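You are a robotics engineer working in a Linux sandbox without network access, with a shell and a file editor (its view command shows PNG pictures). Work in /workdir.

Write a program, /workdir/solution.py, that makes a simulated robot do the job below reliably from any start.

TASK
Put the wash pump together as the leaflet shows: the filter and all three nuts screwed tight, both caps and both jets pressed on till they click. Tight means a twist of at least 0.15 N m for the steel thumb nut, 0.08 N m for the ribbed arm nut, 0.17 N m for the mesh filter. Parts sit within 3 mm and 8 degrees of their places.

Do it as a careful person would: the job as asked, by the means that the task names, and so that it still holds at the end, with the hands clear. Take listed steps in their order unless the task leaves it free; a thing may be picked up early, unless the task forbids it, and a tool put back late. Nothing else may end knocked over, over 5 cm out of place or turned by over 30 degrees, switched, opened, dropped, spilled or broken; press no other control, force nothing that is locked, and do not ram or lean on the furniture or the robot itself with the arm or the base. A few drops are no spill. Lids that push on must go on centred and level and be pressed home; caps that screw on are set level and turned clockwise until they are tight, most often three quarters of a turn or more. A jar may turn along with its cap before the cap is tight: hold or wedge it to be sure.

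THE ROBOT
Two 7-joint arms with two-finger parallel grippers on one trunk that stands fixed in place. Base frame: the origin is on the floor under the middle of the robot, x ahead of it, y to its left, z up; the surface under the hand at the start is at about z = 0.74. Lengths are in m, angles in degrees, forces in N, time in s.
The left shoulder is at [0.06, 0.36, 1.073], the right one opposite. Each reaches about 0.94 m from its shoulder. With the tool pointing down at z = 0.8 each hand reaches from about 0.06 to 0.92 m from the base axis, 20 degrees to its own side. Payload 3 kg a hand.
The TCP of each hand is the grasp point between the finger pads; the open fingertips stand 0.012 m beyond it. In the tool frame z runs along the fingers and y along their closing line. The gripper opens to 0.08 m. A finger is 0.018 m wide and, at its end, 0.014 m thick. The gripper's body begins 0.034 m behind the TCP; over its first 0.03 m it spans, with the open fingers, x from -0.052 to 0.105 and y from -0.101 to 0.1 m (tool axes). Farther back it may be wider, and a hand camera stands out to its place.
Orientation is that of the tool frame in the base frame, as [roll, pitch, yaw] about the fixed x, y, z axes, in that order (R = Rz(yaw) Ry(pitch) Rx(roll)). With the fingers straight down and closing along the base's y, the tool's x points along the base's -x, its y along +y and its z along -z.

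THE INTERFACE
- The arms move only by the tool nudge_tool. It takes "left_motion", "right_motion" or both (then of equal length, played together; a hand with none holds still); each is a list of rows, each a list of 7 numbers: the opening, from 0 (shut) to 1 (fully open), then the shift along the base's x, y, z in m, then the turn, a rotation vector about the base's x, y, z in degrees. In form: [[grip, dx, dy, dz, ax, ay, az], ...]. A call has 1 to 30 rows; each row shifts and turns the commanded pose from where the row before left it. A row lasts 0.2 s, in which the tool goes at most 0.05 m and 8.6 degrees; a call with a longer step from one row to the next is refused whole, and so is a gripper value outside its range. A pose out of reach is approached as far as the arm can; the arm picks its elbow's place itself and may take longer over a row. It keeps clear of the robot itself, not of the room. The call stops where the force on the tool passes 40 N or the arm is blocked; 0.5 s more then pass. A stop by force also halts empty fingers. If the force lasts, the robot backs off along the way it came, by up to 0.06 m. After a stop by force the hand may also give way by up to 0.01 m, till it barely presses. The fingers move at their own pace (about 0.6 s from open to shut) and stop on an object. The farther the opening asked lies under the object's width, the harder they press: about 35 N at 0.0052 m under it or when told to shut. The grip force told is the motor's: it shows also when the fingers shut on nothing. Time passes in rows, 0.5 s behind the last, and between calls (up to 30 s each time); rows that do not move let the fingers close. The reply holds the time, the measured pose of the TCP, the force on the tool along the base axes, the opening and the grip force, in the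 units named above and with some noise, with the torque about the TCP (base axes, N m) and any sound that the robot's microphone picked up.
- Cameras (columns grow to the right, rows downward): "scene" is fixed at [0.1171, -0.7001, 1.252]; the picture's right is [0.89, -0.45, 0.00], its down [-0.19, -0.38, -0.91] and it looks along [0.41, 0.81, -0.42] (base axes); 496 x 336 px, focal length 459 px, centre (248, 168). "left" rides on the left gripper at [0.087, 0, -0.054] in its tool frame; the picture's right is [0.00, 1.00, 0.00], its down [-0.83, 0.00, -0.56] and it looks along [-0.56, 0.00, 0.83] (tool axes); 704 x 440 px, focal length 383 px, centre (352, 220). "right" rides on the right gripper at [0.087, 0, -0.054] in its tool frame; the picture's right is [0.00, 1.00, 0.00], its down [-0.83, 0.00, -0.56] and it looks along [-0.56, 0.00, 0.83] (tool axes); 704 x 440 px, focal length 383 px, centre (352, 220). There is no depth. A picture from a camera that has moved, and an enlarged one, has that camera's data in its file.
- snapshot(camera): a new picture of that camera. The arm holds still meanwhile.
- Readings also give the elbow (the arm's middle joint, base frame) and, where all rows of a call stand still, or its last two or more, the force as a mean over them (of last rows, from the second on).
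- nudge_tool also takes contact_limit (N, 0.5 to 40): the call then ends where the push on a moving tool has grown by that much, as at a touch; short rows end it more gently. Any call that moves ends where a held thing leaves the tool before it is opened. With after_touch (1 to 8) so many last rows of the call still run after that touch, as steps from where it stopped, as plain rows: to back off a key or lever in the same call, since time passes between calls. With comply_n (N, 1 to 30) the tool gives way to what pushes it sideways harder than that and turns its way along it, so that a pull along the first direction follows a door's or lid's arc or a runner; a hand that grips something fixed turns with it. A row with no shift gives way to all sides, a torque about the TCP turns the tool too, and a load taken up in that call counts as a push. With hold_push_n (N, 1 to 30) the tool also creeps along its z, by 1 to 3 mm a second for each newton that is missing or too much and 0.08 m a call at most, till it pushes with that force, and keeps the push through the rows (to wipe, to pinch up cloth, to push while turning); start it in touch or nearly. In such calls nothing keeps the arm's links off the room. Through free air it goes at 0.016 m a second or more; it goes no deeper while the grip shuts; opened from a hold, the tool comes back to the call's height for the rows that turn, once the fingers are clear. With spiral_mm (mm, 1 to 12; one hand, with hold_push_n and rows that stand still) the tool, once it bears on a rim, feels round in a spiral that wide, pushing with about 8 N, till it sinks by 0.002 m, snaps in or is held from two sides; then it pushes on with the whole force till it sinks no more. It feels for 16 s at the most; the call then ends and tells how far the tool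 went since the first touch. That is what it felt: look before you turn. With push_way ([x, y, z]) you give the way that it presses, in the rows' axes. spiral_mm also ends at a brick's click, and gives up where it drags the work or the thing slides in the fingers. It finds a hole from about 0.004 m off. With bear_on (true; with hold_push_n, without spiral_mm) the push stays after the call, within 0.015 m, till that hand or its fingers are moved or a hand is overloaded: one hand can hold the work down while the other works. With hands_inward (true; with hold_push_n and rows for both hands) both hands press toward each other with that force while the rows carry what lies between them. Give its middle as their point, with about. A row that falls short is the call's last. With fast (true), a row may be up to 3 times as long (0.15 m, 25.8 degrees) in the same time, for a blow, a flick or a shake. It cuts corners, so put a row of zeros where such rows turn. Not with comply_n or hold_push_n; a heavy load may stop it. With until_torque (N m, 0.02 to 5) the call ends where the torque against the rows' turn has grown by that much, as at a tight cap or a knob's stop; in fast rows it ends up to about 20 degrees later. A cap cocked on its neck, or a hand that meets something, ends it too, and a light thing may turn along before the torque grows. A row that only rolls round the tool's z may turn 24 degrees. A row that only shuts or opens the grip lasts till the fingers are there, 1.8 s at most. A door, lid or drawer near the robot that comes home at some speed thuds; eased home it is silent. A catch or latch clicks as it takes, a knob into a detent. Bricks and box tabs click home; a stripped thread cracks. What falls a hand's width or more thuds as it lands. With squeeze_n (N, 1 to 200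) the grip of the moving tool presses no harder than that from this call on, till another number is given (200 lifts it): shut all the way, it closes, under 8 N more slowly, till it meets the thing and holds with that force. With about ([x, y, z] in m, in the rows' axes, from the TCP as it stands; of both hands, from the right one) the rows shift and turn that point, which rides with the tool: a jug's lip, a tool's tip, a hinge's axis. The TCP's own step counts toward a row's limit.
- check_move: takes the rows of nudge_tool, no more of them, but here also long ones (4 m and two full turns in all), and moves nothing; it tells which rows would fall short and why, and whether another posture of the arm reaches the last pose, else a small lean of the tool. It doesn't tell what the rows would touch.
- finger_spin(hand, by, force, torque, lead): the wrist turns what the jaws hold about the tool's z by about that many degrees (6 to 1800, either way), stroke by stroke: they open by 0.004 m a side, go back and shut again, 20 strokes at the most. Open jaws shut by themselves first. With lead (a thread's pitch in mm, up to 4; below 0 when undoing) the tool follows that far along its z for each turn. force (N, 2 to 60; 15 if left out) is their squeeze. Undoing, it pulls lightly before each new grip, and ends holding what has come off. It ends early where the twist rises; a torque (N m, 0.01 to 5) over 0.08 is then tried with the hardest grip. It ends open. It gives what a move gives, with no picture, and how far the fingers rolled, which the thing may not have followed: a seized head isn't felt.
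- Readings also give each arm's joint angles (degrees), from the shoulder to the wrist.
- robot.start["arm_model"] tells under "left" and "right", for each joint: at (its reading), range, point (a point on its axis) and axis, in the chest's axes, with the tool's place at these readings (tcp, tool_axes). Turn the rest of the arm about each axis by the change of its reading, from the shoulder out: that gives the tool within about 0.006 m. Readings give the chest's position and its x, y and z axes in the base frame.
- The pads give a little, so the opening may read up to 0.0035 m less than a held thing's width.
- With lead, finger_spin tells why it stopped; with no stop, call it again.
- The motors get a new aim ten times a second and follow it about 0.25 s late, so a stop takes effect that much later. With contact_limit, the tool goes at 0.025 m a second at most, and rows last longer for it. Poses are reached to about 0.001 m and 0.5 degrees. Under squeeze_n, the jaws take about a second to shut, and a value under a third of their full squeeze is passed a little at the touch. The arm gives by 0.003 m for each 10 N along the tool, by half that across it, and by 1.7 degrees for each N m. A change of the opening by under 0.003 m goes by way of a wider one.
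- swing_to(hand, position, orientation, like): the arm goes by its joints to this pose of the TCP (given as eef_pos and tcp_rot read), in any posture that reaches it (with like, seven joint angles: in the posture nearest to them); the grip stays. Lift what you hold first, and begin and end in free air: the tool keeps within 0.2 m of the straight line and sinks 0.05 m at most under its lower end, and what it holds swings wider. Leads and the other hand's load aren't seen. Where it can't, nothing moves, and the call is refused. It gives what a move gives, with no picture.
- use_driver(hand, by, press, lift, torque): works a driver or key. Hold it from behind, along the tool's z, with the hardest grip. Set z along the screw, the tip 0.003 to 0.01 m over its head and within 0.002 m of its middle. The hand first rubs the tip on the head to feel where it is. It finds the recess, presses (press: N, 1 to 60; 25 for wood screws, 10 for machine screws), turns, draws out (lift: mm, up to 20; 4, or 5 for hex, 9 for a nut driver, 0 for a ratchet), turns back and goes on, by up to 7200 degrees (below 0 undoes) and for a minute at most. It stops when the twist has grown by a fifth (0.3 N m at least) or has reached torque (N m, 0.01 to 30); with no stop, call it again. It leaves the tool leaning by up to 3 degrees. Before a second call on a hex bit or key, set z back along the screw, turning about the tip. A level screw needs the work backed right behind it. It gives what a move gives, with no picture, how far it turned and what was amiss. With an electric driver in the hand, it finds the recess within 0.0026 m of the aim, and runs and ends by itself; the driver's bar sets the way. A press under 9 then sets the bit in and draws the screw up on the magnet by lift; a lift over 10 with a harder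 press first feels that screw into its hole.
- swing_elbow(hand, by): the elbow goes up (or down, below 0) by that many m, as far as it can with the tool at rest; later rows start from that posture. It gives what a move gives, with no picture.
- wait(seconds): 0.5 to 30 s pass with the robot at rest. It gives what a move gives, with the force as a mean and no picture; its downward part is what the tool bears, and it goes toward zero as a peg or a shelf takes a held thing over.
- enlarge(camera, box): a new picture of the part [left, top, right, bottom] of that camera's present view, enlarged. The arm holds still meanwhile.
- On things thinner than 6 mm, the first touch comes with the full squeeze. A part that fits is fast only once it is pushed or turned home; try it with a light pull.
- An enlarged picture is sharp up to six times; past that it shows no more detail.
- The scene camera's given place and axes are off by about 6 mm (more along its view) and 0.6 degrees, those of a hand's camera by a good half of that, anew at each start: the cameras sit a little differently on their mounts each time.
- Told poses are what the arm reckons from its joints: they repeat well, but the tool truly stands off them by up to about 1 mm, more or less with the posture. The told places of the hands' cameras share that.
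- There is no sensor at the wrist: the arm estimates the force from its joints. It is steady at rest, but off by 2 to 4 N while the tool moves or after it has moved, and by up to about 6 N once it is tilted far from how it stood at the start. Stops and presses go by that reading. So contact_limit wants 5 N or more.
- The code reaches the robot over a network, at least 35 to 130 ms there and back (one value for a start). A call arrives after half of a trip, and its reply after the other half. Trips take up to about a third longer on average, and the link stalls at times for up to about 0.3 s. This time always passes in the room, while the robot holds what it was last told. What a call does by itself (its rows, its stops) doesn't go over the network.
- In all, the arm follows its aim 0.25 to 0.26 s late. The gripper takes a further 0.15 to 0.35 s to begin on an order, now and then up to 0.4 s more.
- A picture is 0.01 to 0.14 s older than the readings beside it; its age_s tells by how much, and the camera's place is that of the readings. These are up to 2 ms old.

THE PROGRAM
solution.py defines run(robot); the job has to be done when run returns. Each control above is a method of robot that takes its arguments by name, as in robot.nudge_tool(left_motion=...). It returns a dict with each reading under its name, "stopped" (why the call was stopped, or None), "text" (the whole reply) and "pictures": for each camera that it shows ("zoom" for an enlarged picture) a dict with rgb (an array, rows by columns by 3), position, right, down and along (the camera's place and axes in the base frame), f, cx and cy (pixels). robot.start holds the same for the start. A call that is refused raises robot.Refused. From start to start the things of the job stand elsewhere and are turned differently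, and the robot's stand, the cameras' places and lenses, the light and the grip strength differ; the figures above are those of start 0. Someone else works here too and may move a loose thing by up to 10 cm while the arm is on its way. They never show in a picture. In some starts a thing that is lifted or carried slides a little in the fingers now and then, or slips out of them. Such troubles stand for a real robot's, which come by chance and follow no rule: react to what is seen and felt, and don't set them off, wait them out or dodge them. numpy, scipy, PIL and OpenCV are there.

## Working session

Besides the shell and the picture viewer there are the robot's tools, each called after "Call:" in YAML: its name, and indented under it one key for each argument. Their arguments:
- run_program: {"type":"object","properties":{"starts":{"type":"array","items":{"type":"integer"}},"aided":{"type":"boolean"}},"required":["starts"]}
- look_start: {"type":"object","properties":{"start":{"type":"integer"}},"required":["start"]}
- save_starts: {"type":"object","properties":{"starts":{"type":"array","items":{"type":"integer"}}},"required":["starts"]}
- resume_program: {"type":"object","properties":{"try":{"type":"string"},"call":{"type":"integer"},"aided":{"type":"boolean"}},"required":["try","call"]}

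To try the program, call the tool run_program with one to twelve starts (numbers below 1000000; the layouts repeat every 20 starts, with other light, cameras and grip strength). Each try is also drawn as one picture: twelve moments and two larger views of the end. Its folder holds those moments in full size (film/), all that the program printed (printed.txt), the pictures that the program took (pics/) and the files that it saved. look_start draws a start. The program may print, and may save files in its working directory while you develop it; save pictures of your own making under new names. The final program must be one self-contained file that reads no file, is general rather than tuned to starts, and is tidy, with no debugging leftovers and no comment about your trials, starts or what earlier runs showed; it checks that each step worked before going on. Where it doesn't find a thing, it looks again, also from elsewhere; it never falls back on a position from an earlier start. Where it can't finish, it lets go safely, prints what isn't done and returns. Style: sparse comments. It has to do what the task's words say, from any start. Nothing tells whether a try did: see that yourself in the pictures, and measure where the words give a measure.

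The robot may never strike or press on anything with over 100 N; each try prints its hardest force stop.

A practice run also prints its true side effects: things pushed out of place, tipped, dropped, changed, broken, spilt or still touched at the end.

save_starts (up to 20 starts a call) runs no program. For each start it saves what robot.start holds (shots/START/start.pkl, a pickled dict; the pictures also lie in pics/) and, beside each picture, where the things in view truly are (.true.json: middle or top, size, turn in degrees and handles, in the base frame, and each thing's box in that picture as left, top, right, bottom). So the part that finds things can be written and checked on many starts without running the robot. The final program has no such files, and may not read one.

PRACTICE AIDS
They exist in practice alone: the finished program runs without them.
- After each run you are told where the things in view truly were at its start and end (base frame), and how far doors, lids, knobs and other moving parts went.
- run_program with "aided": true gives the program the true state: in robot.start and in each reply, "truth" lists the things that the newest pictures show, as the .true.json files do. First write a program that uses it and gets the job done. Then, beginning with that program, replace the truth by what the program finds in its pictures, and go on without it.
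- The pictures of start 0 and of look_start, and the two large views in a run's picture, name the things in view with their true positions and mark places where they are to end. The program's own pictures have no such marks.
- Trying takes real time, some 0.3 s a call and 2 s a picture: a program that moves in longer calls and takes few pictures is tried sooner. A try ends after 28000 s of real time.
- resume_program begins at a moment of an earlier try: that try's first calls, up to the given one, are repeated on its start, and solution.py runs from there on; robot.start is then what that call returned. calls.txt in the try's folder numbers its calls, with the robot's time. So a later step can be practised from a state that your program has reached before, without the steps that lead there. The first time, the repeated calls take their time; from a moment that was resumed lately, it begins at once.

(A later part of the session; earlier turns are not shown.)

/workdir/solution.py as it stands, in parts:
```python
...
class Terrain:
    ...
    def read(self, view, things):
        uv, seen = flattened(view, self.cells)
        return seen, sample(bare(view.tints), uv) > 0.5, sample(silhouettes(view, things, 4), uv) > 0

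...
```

Call:
run_program:
  starts: [1084,1085,1086,1087,1088,1089,1090,1091,1092,1093,1094,1095]

```text
start 1084: the program ran to its end; ended at 972 s after 581 calls; force stops 0; side effects: none; picture: runs/063_start1084/film.png
truly, at the start (base frame, m): pump housing middle [0.479, 0.007, 0.764], turned -171.0 degrees; shaft seal middle [0.546, 0.128, 0.744], turned 13.0 degrees; pump impeller middle [0.589, 0.304, 0.75], turned 159.0 degrees; pump cover middle [0.369, 0.24, 0.778], turned 115.0 degrees; thrust ring middle [0.376, 0.145, 0.745], turned -160.0 degrees; spare spray arm middle [0.289, 0.012, 0.749], turned -111.0 degrees; drain valve middle [0.584, 0.158, 0.757], turned 164.0 degrees; coarse strainer middle [0.617, -0.185, 0.759], turned -88.0 degrees; impeller cap middle [0.479, 0.249, 0.745], turned 53.0 degrees; steel thumb nut middle [0.444, -0.228, 0.749], turned -34.0 degrees; steel thumb nut middle [0.511, -0.126, 0.749], turned -15.0 degrees; ribbed arm nut middle [0.273, -0.252, 0.748], turned 173.0 degrees; spray jet middle [0.388, -0.138, 0.746], turned 107.0 degrees; spray jet middle [0.517, -0.189, 0.746], turned -109.0 degrees; valve cap middle [0.641, -0.022, 0.752], turned 27.0 degrees; mesh filter middle [0.317, -0.183, 0.763], turned -117.0 degrees
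truly, at the end (base frame, m): pump housing middle [0.477, 0.006, 0.764], turned -179.0 degrees; pump cover middle [0.512, 0.016, 0.808], turned 1.0 degrees; thrust ring middle [0.511, 0.016, 0.815], turned -125.0 degrees; spare spray arm middle [0.511, 0.016, 0.828], turned 1.0 degrees; coarse strainer middle [0.422, 0.039, 0.795], turned -51.0 degrees; steel thumb nut middle [0.511, 0.064, 0.783], turned 6.0 degrees; steel thumb nut middle [0.512, -0.032, 0.783], turned -14.0 degrees; ribbed arm nut middle [0.512, 0.016, 0.844], turned 88.0 degrees; spray jet middle [0.429, 0.015, 0.837], turned 129.0 degrees; spray jet middle [0.593, 0.017, 0.837], turned -94.0 degrees; valve cap middle [0.415, -0.027, 0.782], turned 137.0 degrees; mesh filter middle [0.422, 0.039, 0.773], turned 30.0 degrees; soap pump middle [0.62, -0.495, 0.808], turned -90.0 degrees; wooden pump holder middle [0.62, -0.495, 0.763], turned -90.0 degrees; chrome bell middle [0.59, 0.405, 0.757], turned -90.0 degrees; acrylic knob middle [0.505, 0.39, 0.751], turned -90.0 degrees
jet: the jet is not where it was
The pump is put together.

start 1085: the program ran to its end; ended at 931 s after 566 calls; force stops 0; side effects: none; picture: runs/063_start1085/film.png
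truly, at the start (base frame, m): pump housing middle [0.579, -0.022, 0.764], turned -92.0 degrees; shaft seal middle [0.44, 0.053, 0.744], turned 175.0 degrees; pump impeller middle [0.338, 0.034, 0.75], turned -166.0 degrees; pump cover middle [0.667, 0.237, 0.778], turned 20.0 degrees; thrust ring middle [0.489, 0.236, 0.745], turned -87.0 degrees; spare spray arm middle [0.386, -0.083, 0.749], turned -33.0 degrees; drain valve middle [0.565, 0.106, 0.757], turned 101.0 degrees; coarse strainer middle [0.582, -0.276, 0.759], turned -113.0 degrees; impeller cap middle [0.684, -0.101, 0.745], turned 90.0 degrees; steel thumb nut middle [0.429, -0.311, 0.749], turned 92.0 degrees; steel thumb nut middle [0.65, -0.306, 0.749], turned -58.0 degrees; ribbed arm nut middle [0.41, 0.102, 0.748], turned -159.0 degrees; spray jet middle [0.602, -0.167, 0.746], turned -167.0 degrees; spray jet middle [0.534, -0.147, 0.746], turned -131.0 degrees; valve cap middle [0.664, -0.16, 0.752], turned -175.0 degrees; mesh filter middle [0.361, -0.267, 0.763], turned -92.0 degrees
truly, at the end (base frame, m): pump housing middle [0.577, -0.024, 0.764], turned -96.0 degrees; pump cover middle [0.571, 0.012, 0.808], turned 84.0 degrees; thrust ring middle [0.571, 0.012, 0.815], turned -121.0 degrees; spare spray arm middle [0.571, 0.012, 0.828], turned -94.0 degrees; coarse strainer middle [0.539, -0.075, 0.795], turned -93.0 degrees; steel thumb nut middle [0.619, 0.007, 0.783], turned 175.0 degrees; steel thumb nut middle [0.523, 0.017, 0.783], turned 176.0 degrees; ribbed arm nut middle [0.571, 0.012, 0.844], turned 122.0 degrees; spray jet middle [0.577, 0.094, 0.837], turned -96.0 degrees; spray jet middle [0.565, -0.07, 0.837], turned -95.0 degrees; valve cap middle [0.603, -0.089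, 0.782], turned -160.0 degrees; mesh filter middle [0.538, -0.075, 0.773], turned 157.0 degrees; soap pump middle [0.67, -0.545, 0.808], turned -90.0 degrees; wooden pump holder middle [0.67, -0.545, 0.763], turned -90.0 degrees; red cartridge middle [0.47, 0.31, 0.763], turned -90.0 degrees; acrylic knob middle [0.555, 0.34, 0.751], turned -90.0 degrees
cover: the cover is not where it was
The pump is put together.

start 1086: the program ran to its end; ended at 935 s after 569 calls; force stops 0; side effects: none; picture: runs/063_start1086/film.png
truly, at the start (base frame, m): pump housing middle [0.575, -0.1, 0.764], turned -90.0 degrees; shaft seal middle [0.416, -0.043, 0.744], turned -175.0 degrees; pump impeller middle [0.512, 0.062, 0.75], turned -180.0 degrees; pump cover middle [0.603, 0.071, 0.778], turned -1.0 degrees; thrust ring middle [0.445, -0.09, 0.745], turned 103.0 degrees; spare spray arm middle [0.455, -0.257, 0.749], turned -90.0 degrees; drain valve middle [0.685, 0.031, 0.757], turned 122.0 degrees; coarse strainer middle [0.544, -0.354, 0.759], turned -40.0 degrees; impeller cap middle [0.47, 0.196, 0.745], turned -151.0 degrees; steel thumb nut middle [0.349, -0.26, 0.749], turned 161.0 degrees; steel thumb nut middle [0.446, 0.06, 0.749], turned 8.0 degrees; ribbed arm nut middle [0.632, -0.24, 0.748], turned 170.0 degrees; spray jet middle [0.719, -0.304, 0.746], turned -60.0 degrees; spray jet middle [0.313, -0.072, 0.746], turned -38.0 degrees; valve cap middle [0.712, -0.059, 0.752], turned 168.0 degrees; mesh filter middle [0.56, -0.251, 0.763], turned -157.0 degrees
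truly, at the end (base frame, m): pump housing middle [0.576, -0.102, 0.764], turned -96.0 degrees; pump cover middle [0.571, -0.066, 0.808], turned -96.0 degrees; thrust ring middle [0.571, -0.066, 0.815], turned 162.0 degrees; spare spray arm middle [0.571, -0.066, 0.828], turned -95.0 degrees; coarse strainer middle [0.537, -0.153, 0.795], turned 87.0 degrees; steel thumb nut middle [0.618, -0.071, 0.783], turned 92.0 degrees; steel thumb nut middle [0.522, -0.061, 0.783], turned 90.0 degrees; ribbed arm nut middle [0.571, -0.066, 0.844], turned 93.0 degrees; spray jet middle [0.563, -0.147, 0.837], turned -27.0 degrees; spray jet middle [0.578, 0.016, 0.837], turned -27.0 degrees; valve cap middle [0.601, -0.167, 0.782], turned -168.0 degrees; mesh filter middle [0.536, -0.153, 0.773], turned 88.0 degrees; soap pump middle [0.67, -0.595, 0.808], turned -90.0 degrees; wooden pump holder middle [0.67, -0.595, 0.763], turned -90.0 degrees; acrylic knob middle [0.555, 0.29, 0.751], turned -90.0 degrees; chrome bell middle [0.64, 0.305, 0.757], turned -90.0 degrees
impeller cap: the impeller cap is not where it was
The pump is put together.

start 1087: the program ran to its end; ended at 872 s after 547 calls; force stops 0; side effects: none; picture: runs/063_start1087/film.png
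truly, at the start (base frame, m): pump housing middle [0.559, 0.025, 0.764], turned -87.0 degrees; shaft seal middle [0.503, 0.249, 0.744], turned -79.0 degrees; pump impeller middle [0.353, 0.219, 0.75], turned 126.0 degrees; pump cover middle [0.676, 0.219, 0.778], turned -139.0 degrees; thrust ring middle [0.571, 0.22, 0.745], turned 146.0 degrees; spare spray arm middle [0.404, -0.043, 0.749], turned 105.0 degrees; drain valve middle [0.329, 0.025, 0.757], turned -12.0 degrees; coarse strainer middle [0.708, -0.15, 0.759], turned 128.0 degrees; impeller cap middle [0.422, 0.135, 0.745], turned 3.0 degrees; steel thumb nut middle [0.333, -0.245, 0.749], turned 170.0 degrees; steel thumb nut middle [0.598, -0.258, 0.749], turned 134.0 degrees; ribbed arm nut middle [0.434, -0.264, 0.748], turned 87.0 degrees; spray jet middle [0.725, 0.055, 0.746], turned 64.0 degrees; spray jet middle [0.537, -0.199, 0.746], turned -17.0 degrees; valve cap middle [0.674, 0.1, 0.752], turned 109.0 degrees; mesh filter middle [0.577, -0.139, 0.763], turned -94.0 degrees
truly, at the end (base frame, m): pump housing middle [0.556, 0.021, 0.764], turned -94.0 degrees; pump cover middle [0.549, 0.057, 0.808], turned -94.0 degrees; thrust ring middle [0.548, 0.057, 0.815], turned 112.0 degrees; spare spray arm middle [0.549, 0.057, 0.828], turned 86.0 degrees; coarse strainer middle [0.519, -0.031, 0.795], turned 153.0 degrees; steel thumb nut middle [0.597, 0.054, 0.783], turned -77.0 degrees; steel thumb nut middle [0.501, 0.061, 0.783], turned 15.0 degrees; ribbed arm nut middle [0.549, 0.057, 0.844], turned 168.0 degrees; spray jet middle [0.543, -0.024, 0.837], turned -5.0 degrees; spray jet middle [0.554, 0.139, 0.837], turned -17.0 degrees; valve cap middle [0.584, -0.043, 0.782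], turned 68.0 degrees; mesh filter middle [0.518, -0.031, 0.773], turned 144.0 degrees; red cartridge middle [0.47, 0.36, 0.763], turned -90.0 degrees; soap pump middle [0.67, -0.495, 0.808], turned -90.0 degrees; acrylic knob middle [0.555, 0.39, 0.751], turned -90.0 degrees; wooden pump holder middle [0.67, -0.495, 0.763], turned -90.0 degrees
The pump is put together.

start 1088: the program ran to its end; ended at 1200 s after 704 calls; force stops 0; side effects: none; picture: runs/063_start1088/film.png
truly, at the start (base frame, m): pump housing middle [0.633, 0.022, 0.764], turned 98.0 degrees; shaft seal middle [0.491, -0.043, 0.744], turned -89.0 degrees; pump impeller middle [0.536, 0.251, 0.75], turned 33.0 degrees; pump cover middle [0.676, 0.294, 0.778], turned 106.0 degrees; thrust ring middle [0.437, 0.106, 0.745], turned 27.0 degrees; spare spray arm middle [0.431, -0.239, 0.749], turned -96.0 degrees; drain valve middle [0.768, 0.035, 0.757], turned 78.0 degrees; coarse strainer middle [0.576, -0.163, 0.759], turned 25.0 degrees; impeller cap middle [0.438, 0.198, 0.745], turned -89.0 degrees; steel thumb nut middle [0.444, -0.063, 0.749], turned -159.0 degrees; steel thumb nut middle [0.504, -0.099, 0.749], turned -37.0 degrees; ribbed arm nut middle [0.384, -0.042, 0.748], turned -6.0 degrees; spray jet middle [0.818, -0.206, 0.746], turned -5.0 degrees; spray jet middle [0.516, -0.261, 0.746], turned 123.0 degrees; valve cap middle [0.693, 0.209, 0.752], turned 174.0 degrees; mesh filter middle [0.698, -0.15, 0.763], turned -84.0 degrees
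truly, at the end (base frame, m): pump housing middle [0.631, 0.022, 0.764], turned 93.0 degrees; pump cover middle [0.643, -0.013, 0.808], turned 93.0 degrees; thrust ring middle [0.643, -0.012, 0.815], turned 16.0 degrees; spare spray arm middle [0.643, -0.012, 0.828], turned -87.0 degrees; coarse strainer middle [0.661, 0.078, 0.795], turned 46.0 degrees; steel thumb nut middle [0.595, -0.015, 0.783], turned -59.0 degrees; steel thumb nut middle [0.69, -0.01, 0.783], turned -100.0 degrees; ribbed arm nut middle [0.643, -0.013, 0.844], turned -100.0 degrees; spray jet middle [0.639, 0.069, 0.837], turned 31.0 degrees; spray jet middle [0.646, -0.094, 0.837], turned 166.0 degrees; valve cap middle [0.596, 0.082, 0.782], turned 69.0 degrees; mesh filter middle [0.662, 0.078, 0.773], turned 154.0 degrees; red cartridge middle [0.52, 0.36, 0.763], turned -90.0 degrees; blue button middle [0.455, 0.36, 0.747], turned -90.0 degrees; acrylic knob middle [0.605, 0.39, 0.751], turned -90.0 degrees; soap pump middle [0.72, -0.495, 0.808], turned -90.0 degrees
thumb nut: it left the fingers
thumb nut: the fingers did not close on the thumb nut
thumb nut: the thumb nut is not on the pump
valve cap: the valve cap is not where it was
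The pump is put together.

start 1089: the program ran to its end; ended at 940 s after 578 calls; force stops 0; side effects: none; picture: runs/063_start1089/film.png
truly, at the start (base frame, m): pump housing middle [0.537, 0.059, 0.764], turned -94.0 degrees; shaft seal middle [0.394, 0.333, 0.744], turned -83.0 degrees; pump impeller middle [0.299, 0.004, 0.75], turned 54.0 degrees; pump cover middle [0.62, 0.311, 0.778], turned -107.0 degrees; thrust ring middle [0.477, 0.264, 0.745], turned -137.0 degrees; spare spray arm middle [0.336, 0.163, 0.749], turned -61.0 degrees; drain valve middle [0.518, 0.215, 0.757], turned -50.0 degrees; coarse strainer middle [0.66, -0.106, 0.759], turned -98.0 degrees; impeller cap middle [0.45, 0.197, 0.745], turned -162.0 degrees; steel thumb nut middle [0.408, -0.149, 0.749], turned 131.0 degrees; steel thumb nut middle [0.384, -0.202, 0.749], turned -94.0 degrees; ribbed arm nut middle [0.351, -0.113, 0.748], turned -104.0 degrees; spray jet middle [0.303, -0.073, 0.746], turned 20.0 degrees; spray jet middle [0.75, -0.134, 0.746], turned 19.0 degrees; valve cap middle [0.678, 0.044, 0.752], turned -51.0 degrees; mesh filter middle [0.52, -0.139, 0.763], turned -106.0 degrees
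truly, at the end (base frame, m): pump housing middle [0.537, 0.058, 0.764], turned -100.0 degrees; pump cover middle [0.533, 0.094, 0.808], turned -100.0 degrees; thrust ring middle [0.533, 0.094, 0.815], turned -177.0 degrees; spare spray arm middle [0.533, 0.094, 0.828], turned -99.0 degrees; coarse strainer middle [0.494, 0.01, 0.795], turned -83.0 degrees; steel thumb nut middle [0.58, 0.086, 0.783], turned 44.0 degrees; steel thumb nut middle [0.486, 0.103, 0.783], turned -178.0 degrees; ribbed arm nut middle [0.533, 0.094, 0.844], turned 177.0 degrees; spray jet middle [0.546, 0.176, 0.837], turned 26.0 degrees; spray jet middle [0.521, 0.013, 0.837], turned 69.0 degrees; valve cap middle [0.557, -0.008, 0.782], turned -82.0 degrees; mesh filter middle [0.494, 0.01, 0.773], turned 112.0 degrees; red cartridge middle [0.42, 0.41, 0.763], turned -90.0 degrees; acrylic knob middle [0.505, 0.44, 0.751], turned -90.0 degrees; blue button middle [0.355, 0.41, 0.747], turned -90.0 degrees; knurled bonnet nut middle [0.425, 0.475, 0.747], turned -90.0 degrees
valve cap: the valve cap is not where it was
The pump is put together.

start 1090: the program ran to its end; ended at 905 s after 538 calls; force stops 0; side effects: none; picture: runs/063_start1090/film.png
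truly, at the start (base frame, m): pump housing middle [0.56, -0.029, 0.764], turned -78.0 degrees; shaft seal middle [0.377, 0.21, 0.744], turned -31.0 degrees; pump impeller middle [0.344, 0.113, 0.75], turned 6.0 degrees; pump cover middle [0.633, 0.193, 0.778], turned 5.0 degrees; thrust ring middle [0.475, 0.318, 0.745], turned -138.0 degrees; spare spray arm middle [0.353, -0.044, 0.749], turned -86.0 degrees; drain valve middle [0.535, 0.192, 0.757], turned 55.0 degrees; coarse strainer middle [0.546, -0.197, 0.759], turned -25.0 degrees; impeller cap middle [0.411, 0.102, 0.745], turned -177.0 degrees; steel thumb nut middle [0.42, -0.204, 0.749], turned 156.0 degrees; steel thumb nut middle [0.45, -0.262, 0.749], turned 155.0 degrees; spray jet middle [0.273, 0.075, 0.746], turned -6.0 degrees; spray jet middle [0.401, -0.143, 0.746], turned -76.0 degrees; valve cap middle [0.659, -0.203, 0.752], turned 132.0 degrees; mesh filter middle [0.277, -0.106, 0.763], turned 153.0 degrees; chrome bell middle [0.59, 0.405, 0.757], turned -90.0 degrees
truly, at the end (base frame, m): pump housing middle [0.561, -0.032, 0.764], turned -84.0 degrees; pump cover middle [0.548, 0.003, 0.808], turned -84.0 degrees; thrust ring middle [0.548, 0.003, 0.815], turned 60.0 degrees; spare spray arm middle [0.548, 0.003, 0.828], turned -83.0 degrees; coarse strainer middle [0.534, -0.09, 0.795], turned -18.0 degrees; steel thumb nut middle [0.595, 0.007, 0.783], turned 91.0 degrees; steel thumb nut middle [0.5, -0.003, 0.783], turned 47.0 degrees; ribbed arm nut middle [0.548, 0.003, 0.844], turned 136.0 degrees; spray jet middle [0.538, 0.084, 0.837], turned 13.0 degrees; spray jet middle [0.558, -0.078, 0.837], turned -59.0 degrees; valve cap middle [0.6, -0.09, 0.782], turned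 129.0 degrees; mesh filter middle [0.534, -0.09, 0.773], turned 23.0 degrees; chrome bell middle [0.59, 0.405, 0.757], turned -90.0 degrees; acrylic knob middle [0.505, 0.39, 0.751], turned -90.0 degrees; red cartridge middle [0.42, 0.36, 0.763], turned -90.0 degrees; knurled bonnet nut middle [0.425, 0.425, 0.747], turned -90.0 degrees
The pump is put together.

start 1091: the program ran to its end; ended at 949 s after 558 calls; force stops 0; side effects: none; picture: runs/063_start1091/film.png
truly, at the start (base frame, m): pump housing middle [0.633, -0.11, 0.764], turned -88.0 degrees; shaft seal middle [0.412, 0.039, 0.744], turned -121.0 degrees; pump impeller middle [0.394, -0.193, 0.75], turned -76.0 degrees; pump cover middle [0.703, 0.112, 0.778], turned -73.0 degrees; thrust ring middle [0.694, 0.233, 0.745], turned -142.0 degrees; spare spray arm middle [0.428, -0.066, 0.749], turned 151.0 degrees; drain valve middle [0.614, 0.018, 0.757], turned -5.0 degrees; coarse strainer middle [0.524, -0.357, 0.759], turned 175.0 degrees; impeller cap middle [0.481, 0.195, 0.745], turned -43.0 degrees; steel thumb nut middle [0.482, 0.057, 0.749], turned -163.0 degrees; steel thumb nut middle [0.397, -0.287, 0.749], turned -63.0 degrees; ribbed arm nut middle [0.51, -0.234, 0.748], turned -66.0 degrees; spray jet middle [0.451, -0.247, 0.746], turned 14.0 degrees; spray jet middle [0.725, -0.296, 0.746], turned -114.0 degrees; valve cap middle [0.847, -0.288, 0.752], turned -173.0 degrees; mesh filter middle [0.63, -0.266, 0.763], turned -70.0 degrees
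truly, at the end (base frame, m): pump housing middle [0.631, -0.11, 0.764], turned -90.0 degrees; pump cover middle [0.621, -0.075, 0.808], turned -90.0 degrees; thrust ring middle [0.622, -0.075, 0.815], turned -158.0 degrees; spare spray arm middle [0.622, -0.075, 0.828], turned 89.0 degrees; coarse strainer middle [0.598, -0.164, 0.795], turned -62.0 degrees; steel thumb nut middle [0.573, -0.075, 0.783], turned 45.0 degrees; steel thumb nut middle [0.669, -0.075, 0.783], turned -105.0 degrees; ribbed arm nut middle [0.621, -0.075, 0.844], turned -140.0 degrees; spray jet middle [0.623, 0.007, 0.837], turned -30.0 degrees; spray jet middle [0.62, -0.157, 0.837], turned -76.0 degrees; valve cap middle [0.663, -0.172, 0.782], turned 161.0 degrees; mesh filter middle [0.597, -0.165, 0.773], turned -173.0 degrees; acrylic knob middle [0.605, 0.29, 0.751], turned -90.0 degrees; red cartridge middle [0.52, 0.26, 0.763], turned -90.0 degrees; chrome bell middle [0.69, 0.305, 0.757], turned -90.0 degrees; knurled bonnet nut middle [0.525, 0.325, 0.747], turned -90.0 degrees
The pump is put together.

start 1092: the program ran to its end; ended at 977 s after 573 calls; force stops 0; side effects: none; picture: runs/063_start1092/film.png
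truly, at the start (base frame, m): pump housing middle [0.534, -0.056, 0.764], turned -94.0 degrees; shaft seal middle [0.341, 0.138, 0.744], turned 165.0 degrees; pump impeller middle [0.326, -0.025, 0.75], turned 112.0 degrees; pump cover middle [0.555, 0.149, 0.778], turned 42.0 degrees; thrust ring middle [0.353, 0.048, 0.745], turned -176.0 degrees; spare spray arm middle [0.341, 0.244, 0.749], turned -171.0 degrees; drain valve middle [0.666, 0.023, 0.757], turned -19.0 degrees; coarse strainer middle [0.553, -0.244, 0.759], turned 37.0 degrees; impeller cap middle [0.28, 0.109, 0.745], turned 133.0 degrees; steel thumb nut middle [0.399, -0.032, 0.749], turned 46.0 degrees; steel thumb nut middle [0.373, -0.154, 0.749], turned 102.0 degrees; ribbed arm nut middle [0.282, -0.113, 0.748], turned 173.0 degrees; spray jet middle [0.359, -0.09, 0.746], turned 126.0 degrees; spray jet middle [0.641, -0.292, 0.746], turned 125.0 degrees; valve cap middle [0.663, -0.166, 0.752], turned 55.0 degrees; mesh filter middle [0.346, -0.246, 0.763], turned 139.0 degrees
truly, at the end (base frame, m): pump housing middle [0.532, -0.056, 0.764], turned -98.0 degrees; pump cover middle [0.528, -0.021, 0.808], turned 82.0 degrees; thrust ring middle [0.528, -0.021, 0.815], turned 177.0 degrees; spare spray arm middle [0.528, -0.021, 0.828], turned 80.0 degrees; coarse strainer middle [0.492, -0.106, 0.795], turned 52.0 degrees; steel thumb nut middle [0.48, -0.013, 0.783], turned 160.0 degrees; steel thumb nut middle [0.575, -0.027, 0.783], turned 23.0 degrees; ribbed arm nut middle [0.528, -0.021, 0.844], turned 84.0 degrees; spray jet middle [0.513, -0.102, 0.837], turned 102.0 degrees; spray jet middle [0.542, 0.06, 0.837], turned 5.0 degrees; valve cap middle [0.555, -0.122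, 0.782], turned 74.0 degrees; mesh filter middle [0.491, -0.106, 0.773], turned 2.0 degrees; chrome bell middle [0.59, 0.355, 0.757], turned -90.0 degrees; acrylic knob middle [0.505, 0.34, 0.751], turned -90.0 degrees; red cartridge middle [0.42, 0.31, 0.763], turned -90.0 degrees; soap pump middle [0.62, -0.545, 0.808], turned -90.0 degrees
thrust ring: the thrust ring is not where it was
The pump is put together.

start 1093: the program ran to its end; ended at 926 s after 560 calls; force stops 0; side effects: none; picture: runs/063_start1093/film.png
truly, at the start (base frame, m): pump housing middle [0.525, 0.05, 0.764], turned -90.0 degrees; shaft seal middle [0.323, 0.219, 0.744], turned -124.0 degrees; pump impeller middle [0.392, 0.271, 0.75], turned -81.0 degrees; pump cover middle [0.507, 0.291, 0.778], turned -132.0 degrees; thrust ring middle [0.296, 0.266, 0.745], turned -89.0 degrees; spare spray arm middle [0.328, 0.095, 0.749], turned -167.0 degrees; drain valve middle [0.563, 0.191, 0.757], turned -115.0 degrees; coarse strainer middle [0.569, -0.123, 0.759], turned -153.0 degrees; impeller cap middle [0.627, 0.111, 0.745], turned 69.0 degrees; steel thumb nut middle [0.374, -0.104, 0.749], turned 49.0 degrees; steel thumb nut middle [0.65, -0.073, 0.749], turned 43.0 degrees; ribbed arm nut middle [0.332, -0.158, 0.748], turned 109.0 degrees; spray jet middle [0.326, -0.076, 0.746], turned -69.0 degrees; spray jet middle [0.327, -0.029, 0.746], turned 118.0 degrees; valve cap middle [0.647, 0.063, 0.752], turned -127.0 degrees; mesh filter middle [0.485, -0.17, 0.763], turned -176.0 degrees
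truly, at the end (base frame, m): pump housing middle [0.523, 0.049, 0.764], turned -93.0 degrees; pump cover middle [0.516, 0.084, 0.808], turned -93.0 degrees; thrust ring middle [0.515, 0.085, 0.815], turned -111.0 degrees; spare spray arm middle [0.516, 0.085, 0.828], turned -93.0 degrees; coarse strainer middle [0.487, -0.005, 0.795], turned -139.0 degrees; steel thumb nut middle [0.563, 0.082, 0.783], turned -29.0 degrees; steel thumb nut middle [0.467, 0.087, 0.783], turned -158.0 degrees; ribbed arm nut middle [0.516, 0.084, 0.844], turned 36.0 degrees; spray jet middle [0.511, 0.003, 0.837], turned -74.0 degrees; spray jet middle [0.521, 0.167, 0.837], turned 124.0 degrees; valve cap middle [0.552, -0.015, 0.782], turned 155.0 degrees; mesh filter middle [0.487, -0.004, 0.773], turned 50.0 degrees; soap pump middle [0.62, -0.445, 0.808], turned -90.0 degrees; chrome bell middle [0.59, 0.455, 0.757], turned -90.0 degrees; wooden pump holder middle [0.62, -0.445, 0.763], turned -90.0 degrees; acrylic knob middle [0.505, 0.44, 0.751], turned -90.0 degrees
The pump is put together.

start 1094: the program ran to its end; ended at 1060 s after 608 calls; force stops 0; side effects: none; picture: runs/063_start1094/film.png
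truly, at the start (base frame, m): pump housing middle [0.553, -0.033, 0.764], turned 153.0 degrees; shaft seal middle [0.364, 0.04, 0.744], turned 124.0 degrees; pump impeller middle [0.42, 0.252, 0.75], turned -97.0 degrees; pump cover middle [0.605, 0.211, 0.778], turned -49.0 degrees; thrust ring middle [0.491, 0.163, 0.745], turned 82.0 degrees; spare spray arm middle [0.288, 0.171, 0.749], turned -91.0 degrees; drain valve middle [0.734, -0.224, 0.757], turned -51.0 degrees; coarse strainer middle [0.594, -0.258, 0.759], turned 86.0 degrees; impeller cap middle [0.339, 0.101, 0.745], turned 81.0 degrees; steel thumb nut middle [0.629, -0.195, 0.749], turned -82.0 degrees; steel thumb nut middle [0.566, -0.187, 0.749], turned -32.0 degrees; ribbed arm nut middle [0.369, 0.177, 0.748], turned -15.0 degrees; spray jet middle [0.46, -0.199, 0.746], turned 71.0 degrees; spray jet middle [0.29, -0.061, 0.746], turned 161.0 degrees; valve cap middle [0.393, -0.16, 0.752], turned 65.0 degrees; mesh filter middle [0.307, -0.222, 0.763], turned 84.0 degrees
truly, at the end (base frame, m): pump housing middle [0.552, -0.032, 0.764], turned 147.0 degrees; pump cover middle [0.587, -0.043, 0.808], turned -33.0 degrees; thrust ring middle [0.586, -0.042, 0.815], turned 78.0 degrees; spare spray arm middle [0.586, -0.042, 0.828], turned -31.0 degrees; coarse strainer middle [0.524, 0.026, 0.795], turned -142.0 degrees; steel thumb nut middle [0.613, -0.002, 0.783], turned 39.0 degrees; steel thumb nut middle [0.56, -0.082, 0.783], turned -60.0 degrees; ribbed arm nut middle [0.587, -0.043, 0.844], turned -103.0 degrees; spray jet middle [0.656, -0.085, 0.837], turned 154.0 degrees; spray jet middle [0.516, 0.0, 0.837], turned -144.0 degrees; valve cap middle [0.482, -0.025,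 0.782], turned 95.0 degrees; mesh filter middle [0.524, 0.027, 0.773], turned 40.0 degrees; wash pump leaflet middle [0.803, 0.046, 0.873], turned -87.0 degrees; soap pump middle [0.62, -0.495, 0.808], turned -90.0 degrees; wooden pump holder middle [0.62, -0.495, 0.763], turned -90.0 degrees; pump collar middle [0.545, -0.55, 0.748], turned -90.0 degrees
thumb nut: the thumb nut is not where it was
filter: it left the fingers
filter: the arm does not reach
The pump is put together.

start 1095: the program ran to its end; ended at 1053 s after 615 calls; force stops 0; side effects: none; picture: runs/063_start1095/film.png
truly, at the start (base frame, m): pump housing middle [0.551, -0.075, 0.764], turned -77.0 degrees; shaft seal middle [0.648, 0.228, 0.744], turned -23.0 degrees; pump impeller middle [0.349, 0.045, 0.75], turned 21.0 degrees; pump cover middle [0.433, 0.206, 0.778], turned -171.0 degrees; thrust ring middle [0.323, 0.121, 0.745], turned -3.0 degrees; spare spray arm middle [0.425, -0.05, 0.749], turned -90.0 degrees; drain valve middle [0.523, 0.138, 0.757], turned -36.0 degrees; coarse strainer middle [0.717, -0.281, 0.759], turned 26.0 degrees; impeller cap middle [0.51, 0.076, 0.745], turned 163.0 degrees; steel thumb nut middle [0.363, -0.249, 0.749], turned -133.0 degrees; steel thumb nut middle [0.36, -0.046, 0.749], turned 116.0 degrees; ribbed arm nut middle [0.479, -0.241, 0.748], turned -80.0 degrees; spray jet middle [0.524, -0.318, 0.746], turned -106.0 degrees; spray jet middle [0.352, -0.147, 0.746], turned 127.0 degrees; valve cap middle [0.691, -0.101, 0.752], turned -69.0 degrees; mesh filter middle [0.596, -0.273, 0.763], turned 176.0 degrees
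truly, at the end (base frame, m): pump housing middle [0.552, -0.075, 0.764], turned -82.0 degrees; pump cover middle [0.537, -0.042, 0.808], turned 98.0 degrees; thrust ring middle [0.538, -0.041, 0.815], turned 5.0 degrees; spare spray arm middle [0.537, -0.042, 0.828], turned -80.0 degrees; coarse strainer middle [0.527, -0.134, 0.795], turned 43.0 degrees; steel thumb nut middle [0.585, -0.036, 0.783], turned 164.0 degrees; steel thumb nut middle [0.49, -0.048, 0.783], turned 41.0 degrees; ribbed arm nut middle [0.537, -0.042, 0.844], turned -161.0 degrees; spray jet middle [0.551, -0.123, 0.837], turned 83.0 degrees; spray jet middle [0.523, 0.039, 0.837], turned 153.0 degrees; valve cap middle [0.592, -0.132, 0.782], turned -43.0 degrees; mesh filter middle [0.526, -0.134, 0.773], turned 66.0 degrees; soap pump middle [0.67, -0.545, 0.808], turned -90.0 degrees; red cartridge middle [0.47, 0.31, 0.763], turned -90.0 degrees; acrylic knob middle [0.555, 0.34, 0.751], turned -90.0 degrees; chrome bell middle [0.64, 0.355, 0.757], turned -90.0 degrees
jet: the jet is not where it was
The pump is put together.
```

```bash
cd /workdir && cmp solution.py runs/063_start1084/solution.py && echo "same as the build that ran"; cat src/*.py | cmp - solution.py && echo "final build"; ls runs | tail -14; ls runs/063_start1088; for d in runs/063_*; do echo "$d: $(tr '\n' '|' < $d/printed.txt)"; done
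```

```text
same as the build that ran
final build
061_start190
062_start190
063_start1084
063_start1085
063_start1086
063_start1087
063_start1088
063_start1089
063_start1090
063_start1091
063_start1092
063_start1093
063_start1094
063_start1095
calls.txt
film
film.png
pics
printed.txt
solution.py
runs/063_start1084: jet: the jet is not where it was|The pump is put together.|
runs/063_start1085: cover: the cover is not where it was|The pump is put together.|
runs/063_start1086: impeller cap: the impeller cap is not where it was|The pump is put together.|
runs/063_start1087: The pump is put together.|
runs/063_start1088: thumb nut: it left the fingers|thumb nut: the fingers did not close on the thumb nut|thumb nut: the thumb nut is not on the pump|valve cap: the valve cap is not where it was|The pump is put together.|
runs/063_start1089: valve cap: the valve cap is not where it was|The pump is put together.|
runs/063_start1090: The pump is put together.|
runs/063_start1091: The pump is put together.|
runs/063_start1092: thrust ring: the thrust ring is not where it was|The pump is put together.|
runs/063_start1093: The pump is put together.|
runs/063_start1094: thumb nut: the thumb nut is not where it was|filter: it left the fingers|filter: the arm does not reach|The pump is put together.|
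runs/063_start1095: jet: the jet is not where it was|The pump is put together.|
```

View /workdir/runs/063_start1088/film.png

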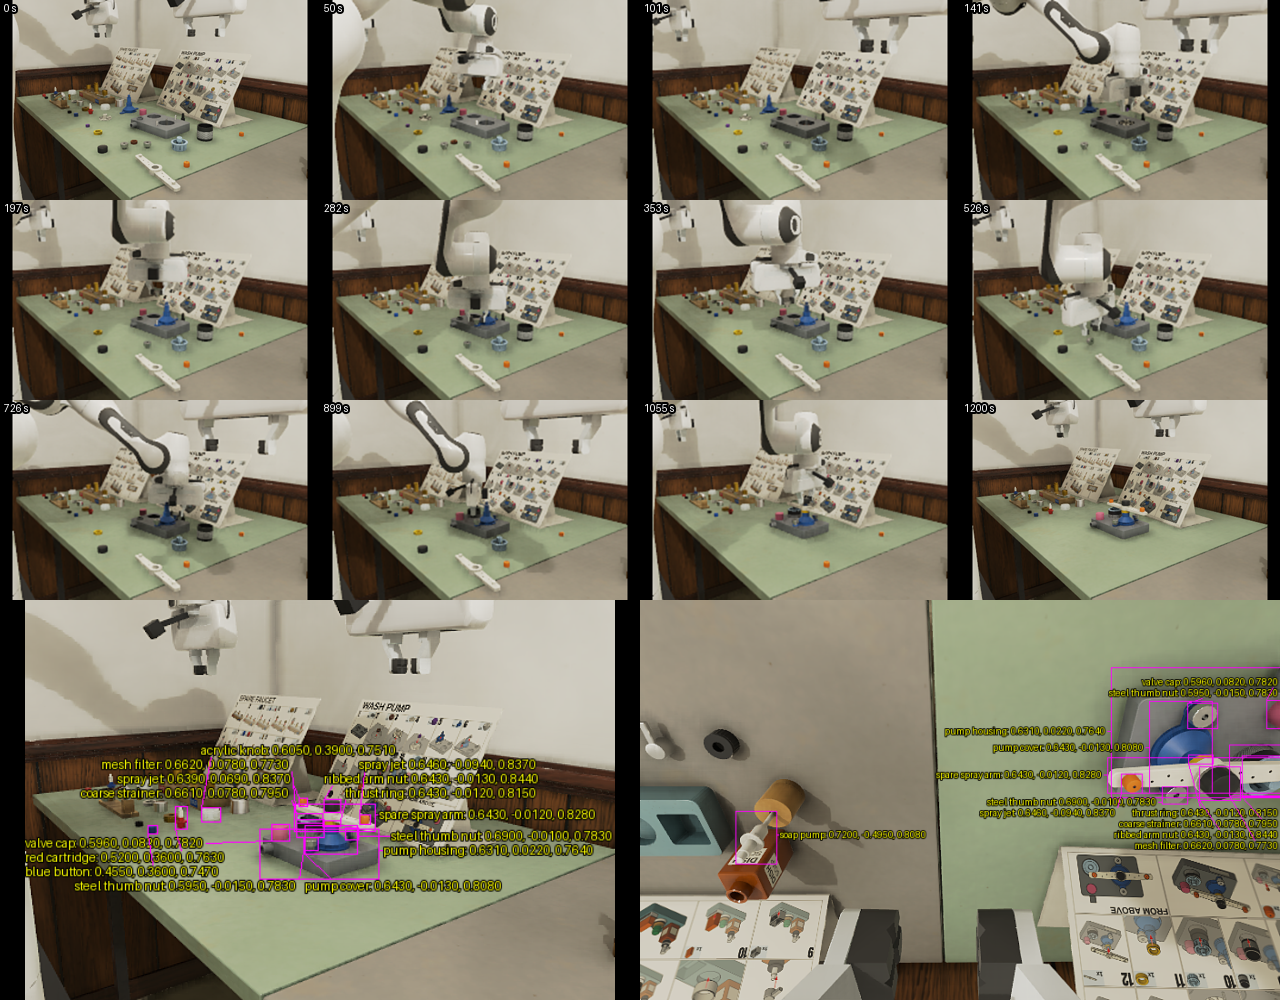

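View /workdir/runs/063_start1094/film.png

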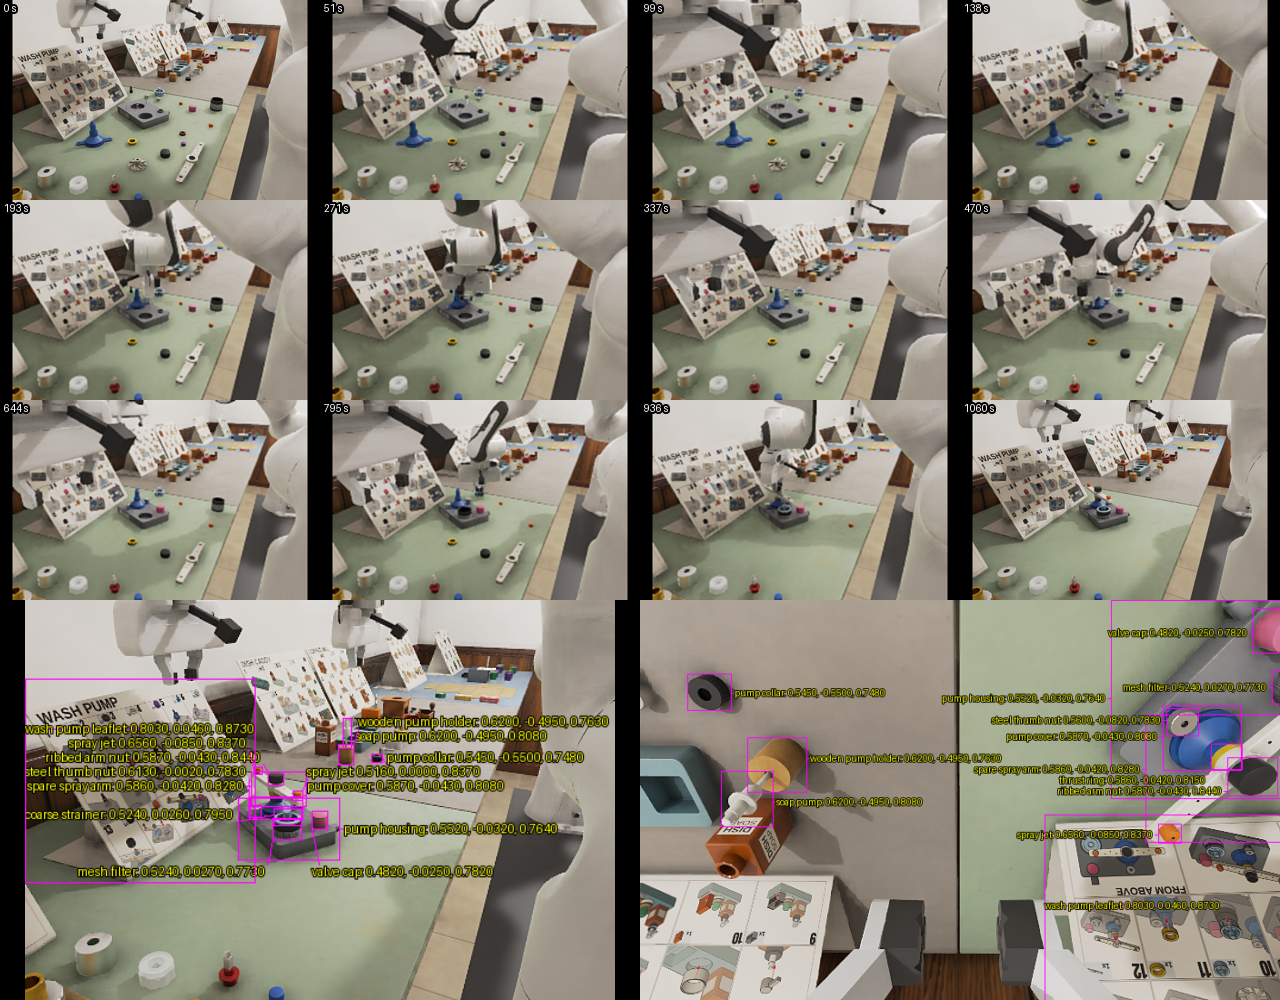

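```bash
cd /workdir && grep -n "^import\|^from" solution.py; echo; grep -n "#" solution.py | cut -c1-170; echo; python3 - <<'EOF'
import ast, re
src = open('solution.py').read(); tree = ast.parse(src)
names = set()
for n in ast.walk(tree):
    if isinstance(n, (ast.FunctionDef, ast.ClassDef)): names.add(n.name)
    if isinstance(n, (ast.Import, ast.ImportFrom)): names |= {(a.asname or a.name).split('.')[0] for a in n.names}
for n in tree.body:
    if isinstance(n, ast.Assign):
        names |= {t.id for x in n.targets for t in ast.walk(x) if isinstance(t, ast.Name)}
print('unused:', [k for k in sorted(names) if not k.startswith('__') and len(re.findall(r'\b%s\b' % k, src)) < 2])
print('file/aid use:', re.findall(r'\bopen\(|pickle|truth|imread|imwrite|np\.load|np\.save', src))
EOF
head -12 solution.py
```

```text
2:import copy
3:import re
4:from dataclasses import dataclass, replace
5:from functools import cached_property
6:from itertools import product
8:import cv2
9:import numpy as np
10:from scipy.optimize import least_squares
11:from scipy.spatial import ConvexHull
12:from scipy.spatial.transform import Rotation

68:# ---------------------------------------------------------------- shapes
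245:    # On its side it lies on its tip, its rim and one ear, and is taken by the spindle.
333:# ---------------------------------------------------------------- seeing
335:# A hand's frame is its tool frame turned over: z is up, and x points away from the camera.
509:# ---------------------------------------------------------------- moving
663:# ---------------------------------------------------------------- finding things on the mat
665:# The heights at which a thing shows its outline best, and its colour against the mat's: brightness, red, blue.
767:    # The inner edges on the two ends count several times: often they alone tell the ends apart.
786:# ---------------------------------------------------------------- keeping clear
813:        # What rises behind the mat may be a leaning leaflet; what lies beside it is taken for a mound.
832:        # Glare has a strange colour too, but no sharp outline.
894:# ---------------------------------------------------------------- the job
902:    entry: float            # where it first meets the base
903:    stop: float             # how far the hand lowers it
905:    hold: float             # the height of the grasp point over the foot
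910:    turn: float = 0.0       # what its thread takes once it has caught, with some to spare
912:    creep: float = 0.0      # how far the housing may turn along with it
913:    spare: float = 6.0      # by how much the fingers open to let go
933:ARM_BY_RIM = replace(ARM, hold=22.8)     # over the blades: at any yaw, but too weak to fit it with
935:PITCHES = (-28.0, 48.0)     # how far the hand can tilt either way near the table
936:FRICTION = 0.36             # of the finger pads
969:    # ------------------------------------------------ getting about
1029:        # Fingers that are slow to open make the robot report a loss.
1038:    # ------------------------------------------------ finding things
1140:        block.tops = block.tops[block.tops[:, 1] < 63]      # without the outlet
1206:    # ------------------------------------------------ choosing hands and yaws
1264:    # ------------------------------------------------ taking and leaving
1358:    # ------------------------------------------------ standing fallen parts up
1414:        # A part that is taken aslant turns as the fingers close.
1437:    # ------------------------------------------------ fitting
1680:            # What was heard to pop off is pressed home again, unless it lies under the cover.

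unused: []
file/aid use: []
"""Puts the wash pump together. Lengths are in mm and angles in degrees, except at the robot's interface."""
import copy
import re
from dataclasses import dataclass, replace
from functools import cached_property
from itertools import product

import cv2
import numpy as np
from scipy.optimize import least_squares
from scipy.spatial import ConvexHull
from scipy.spatial.transform import Rotation
```

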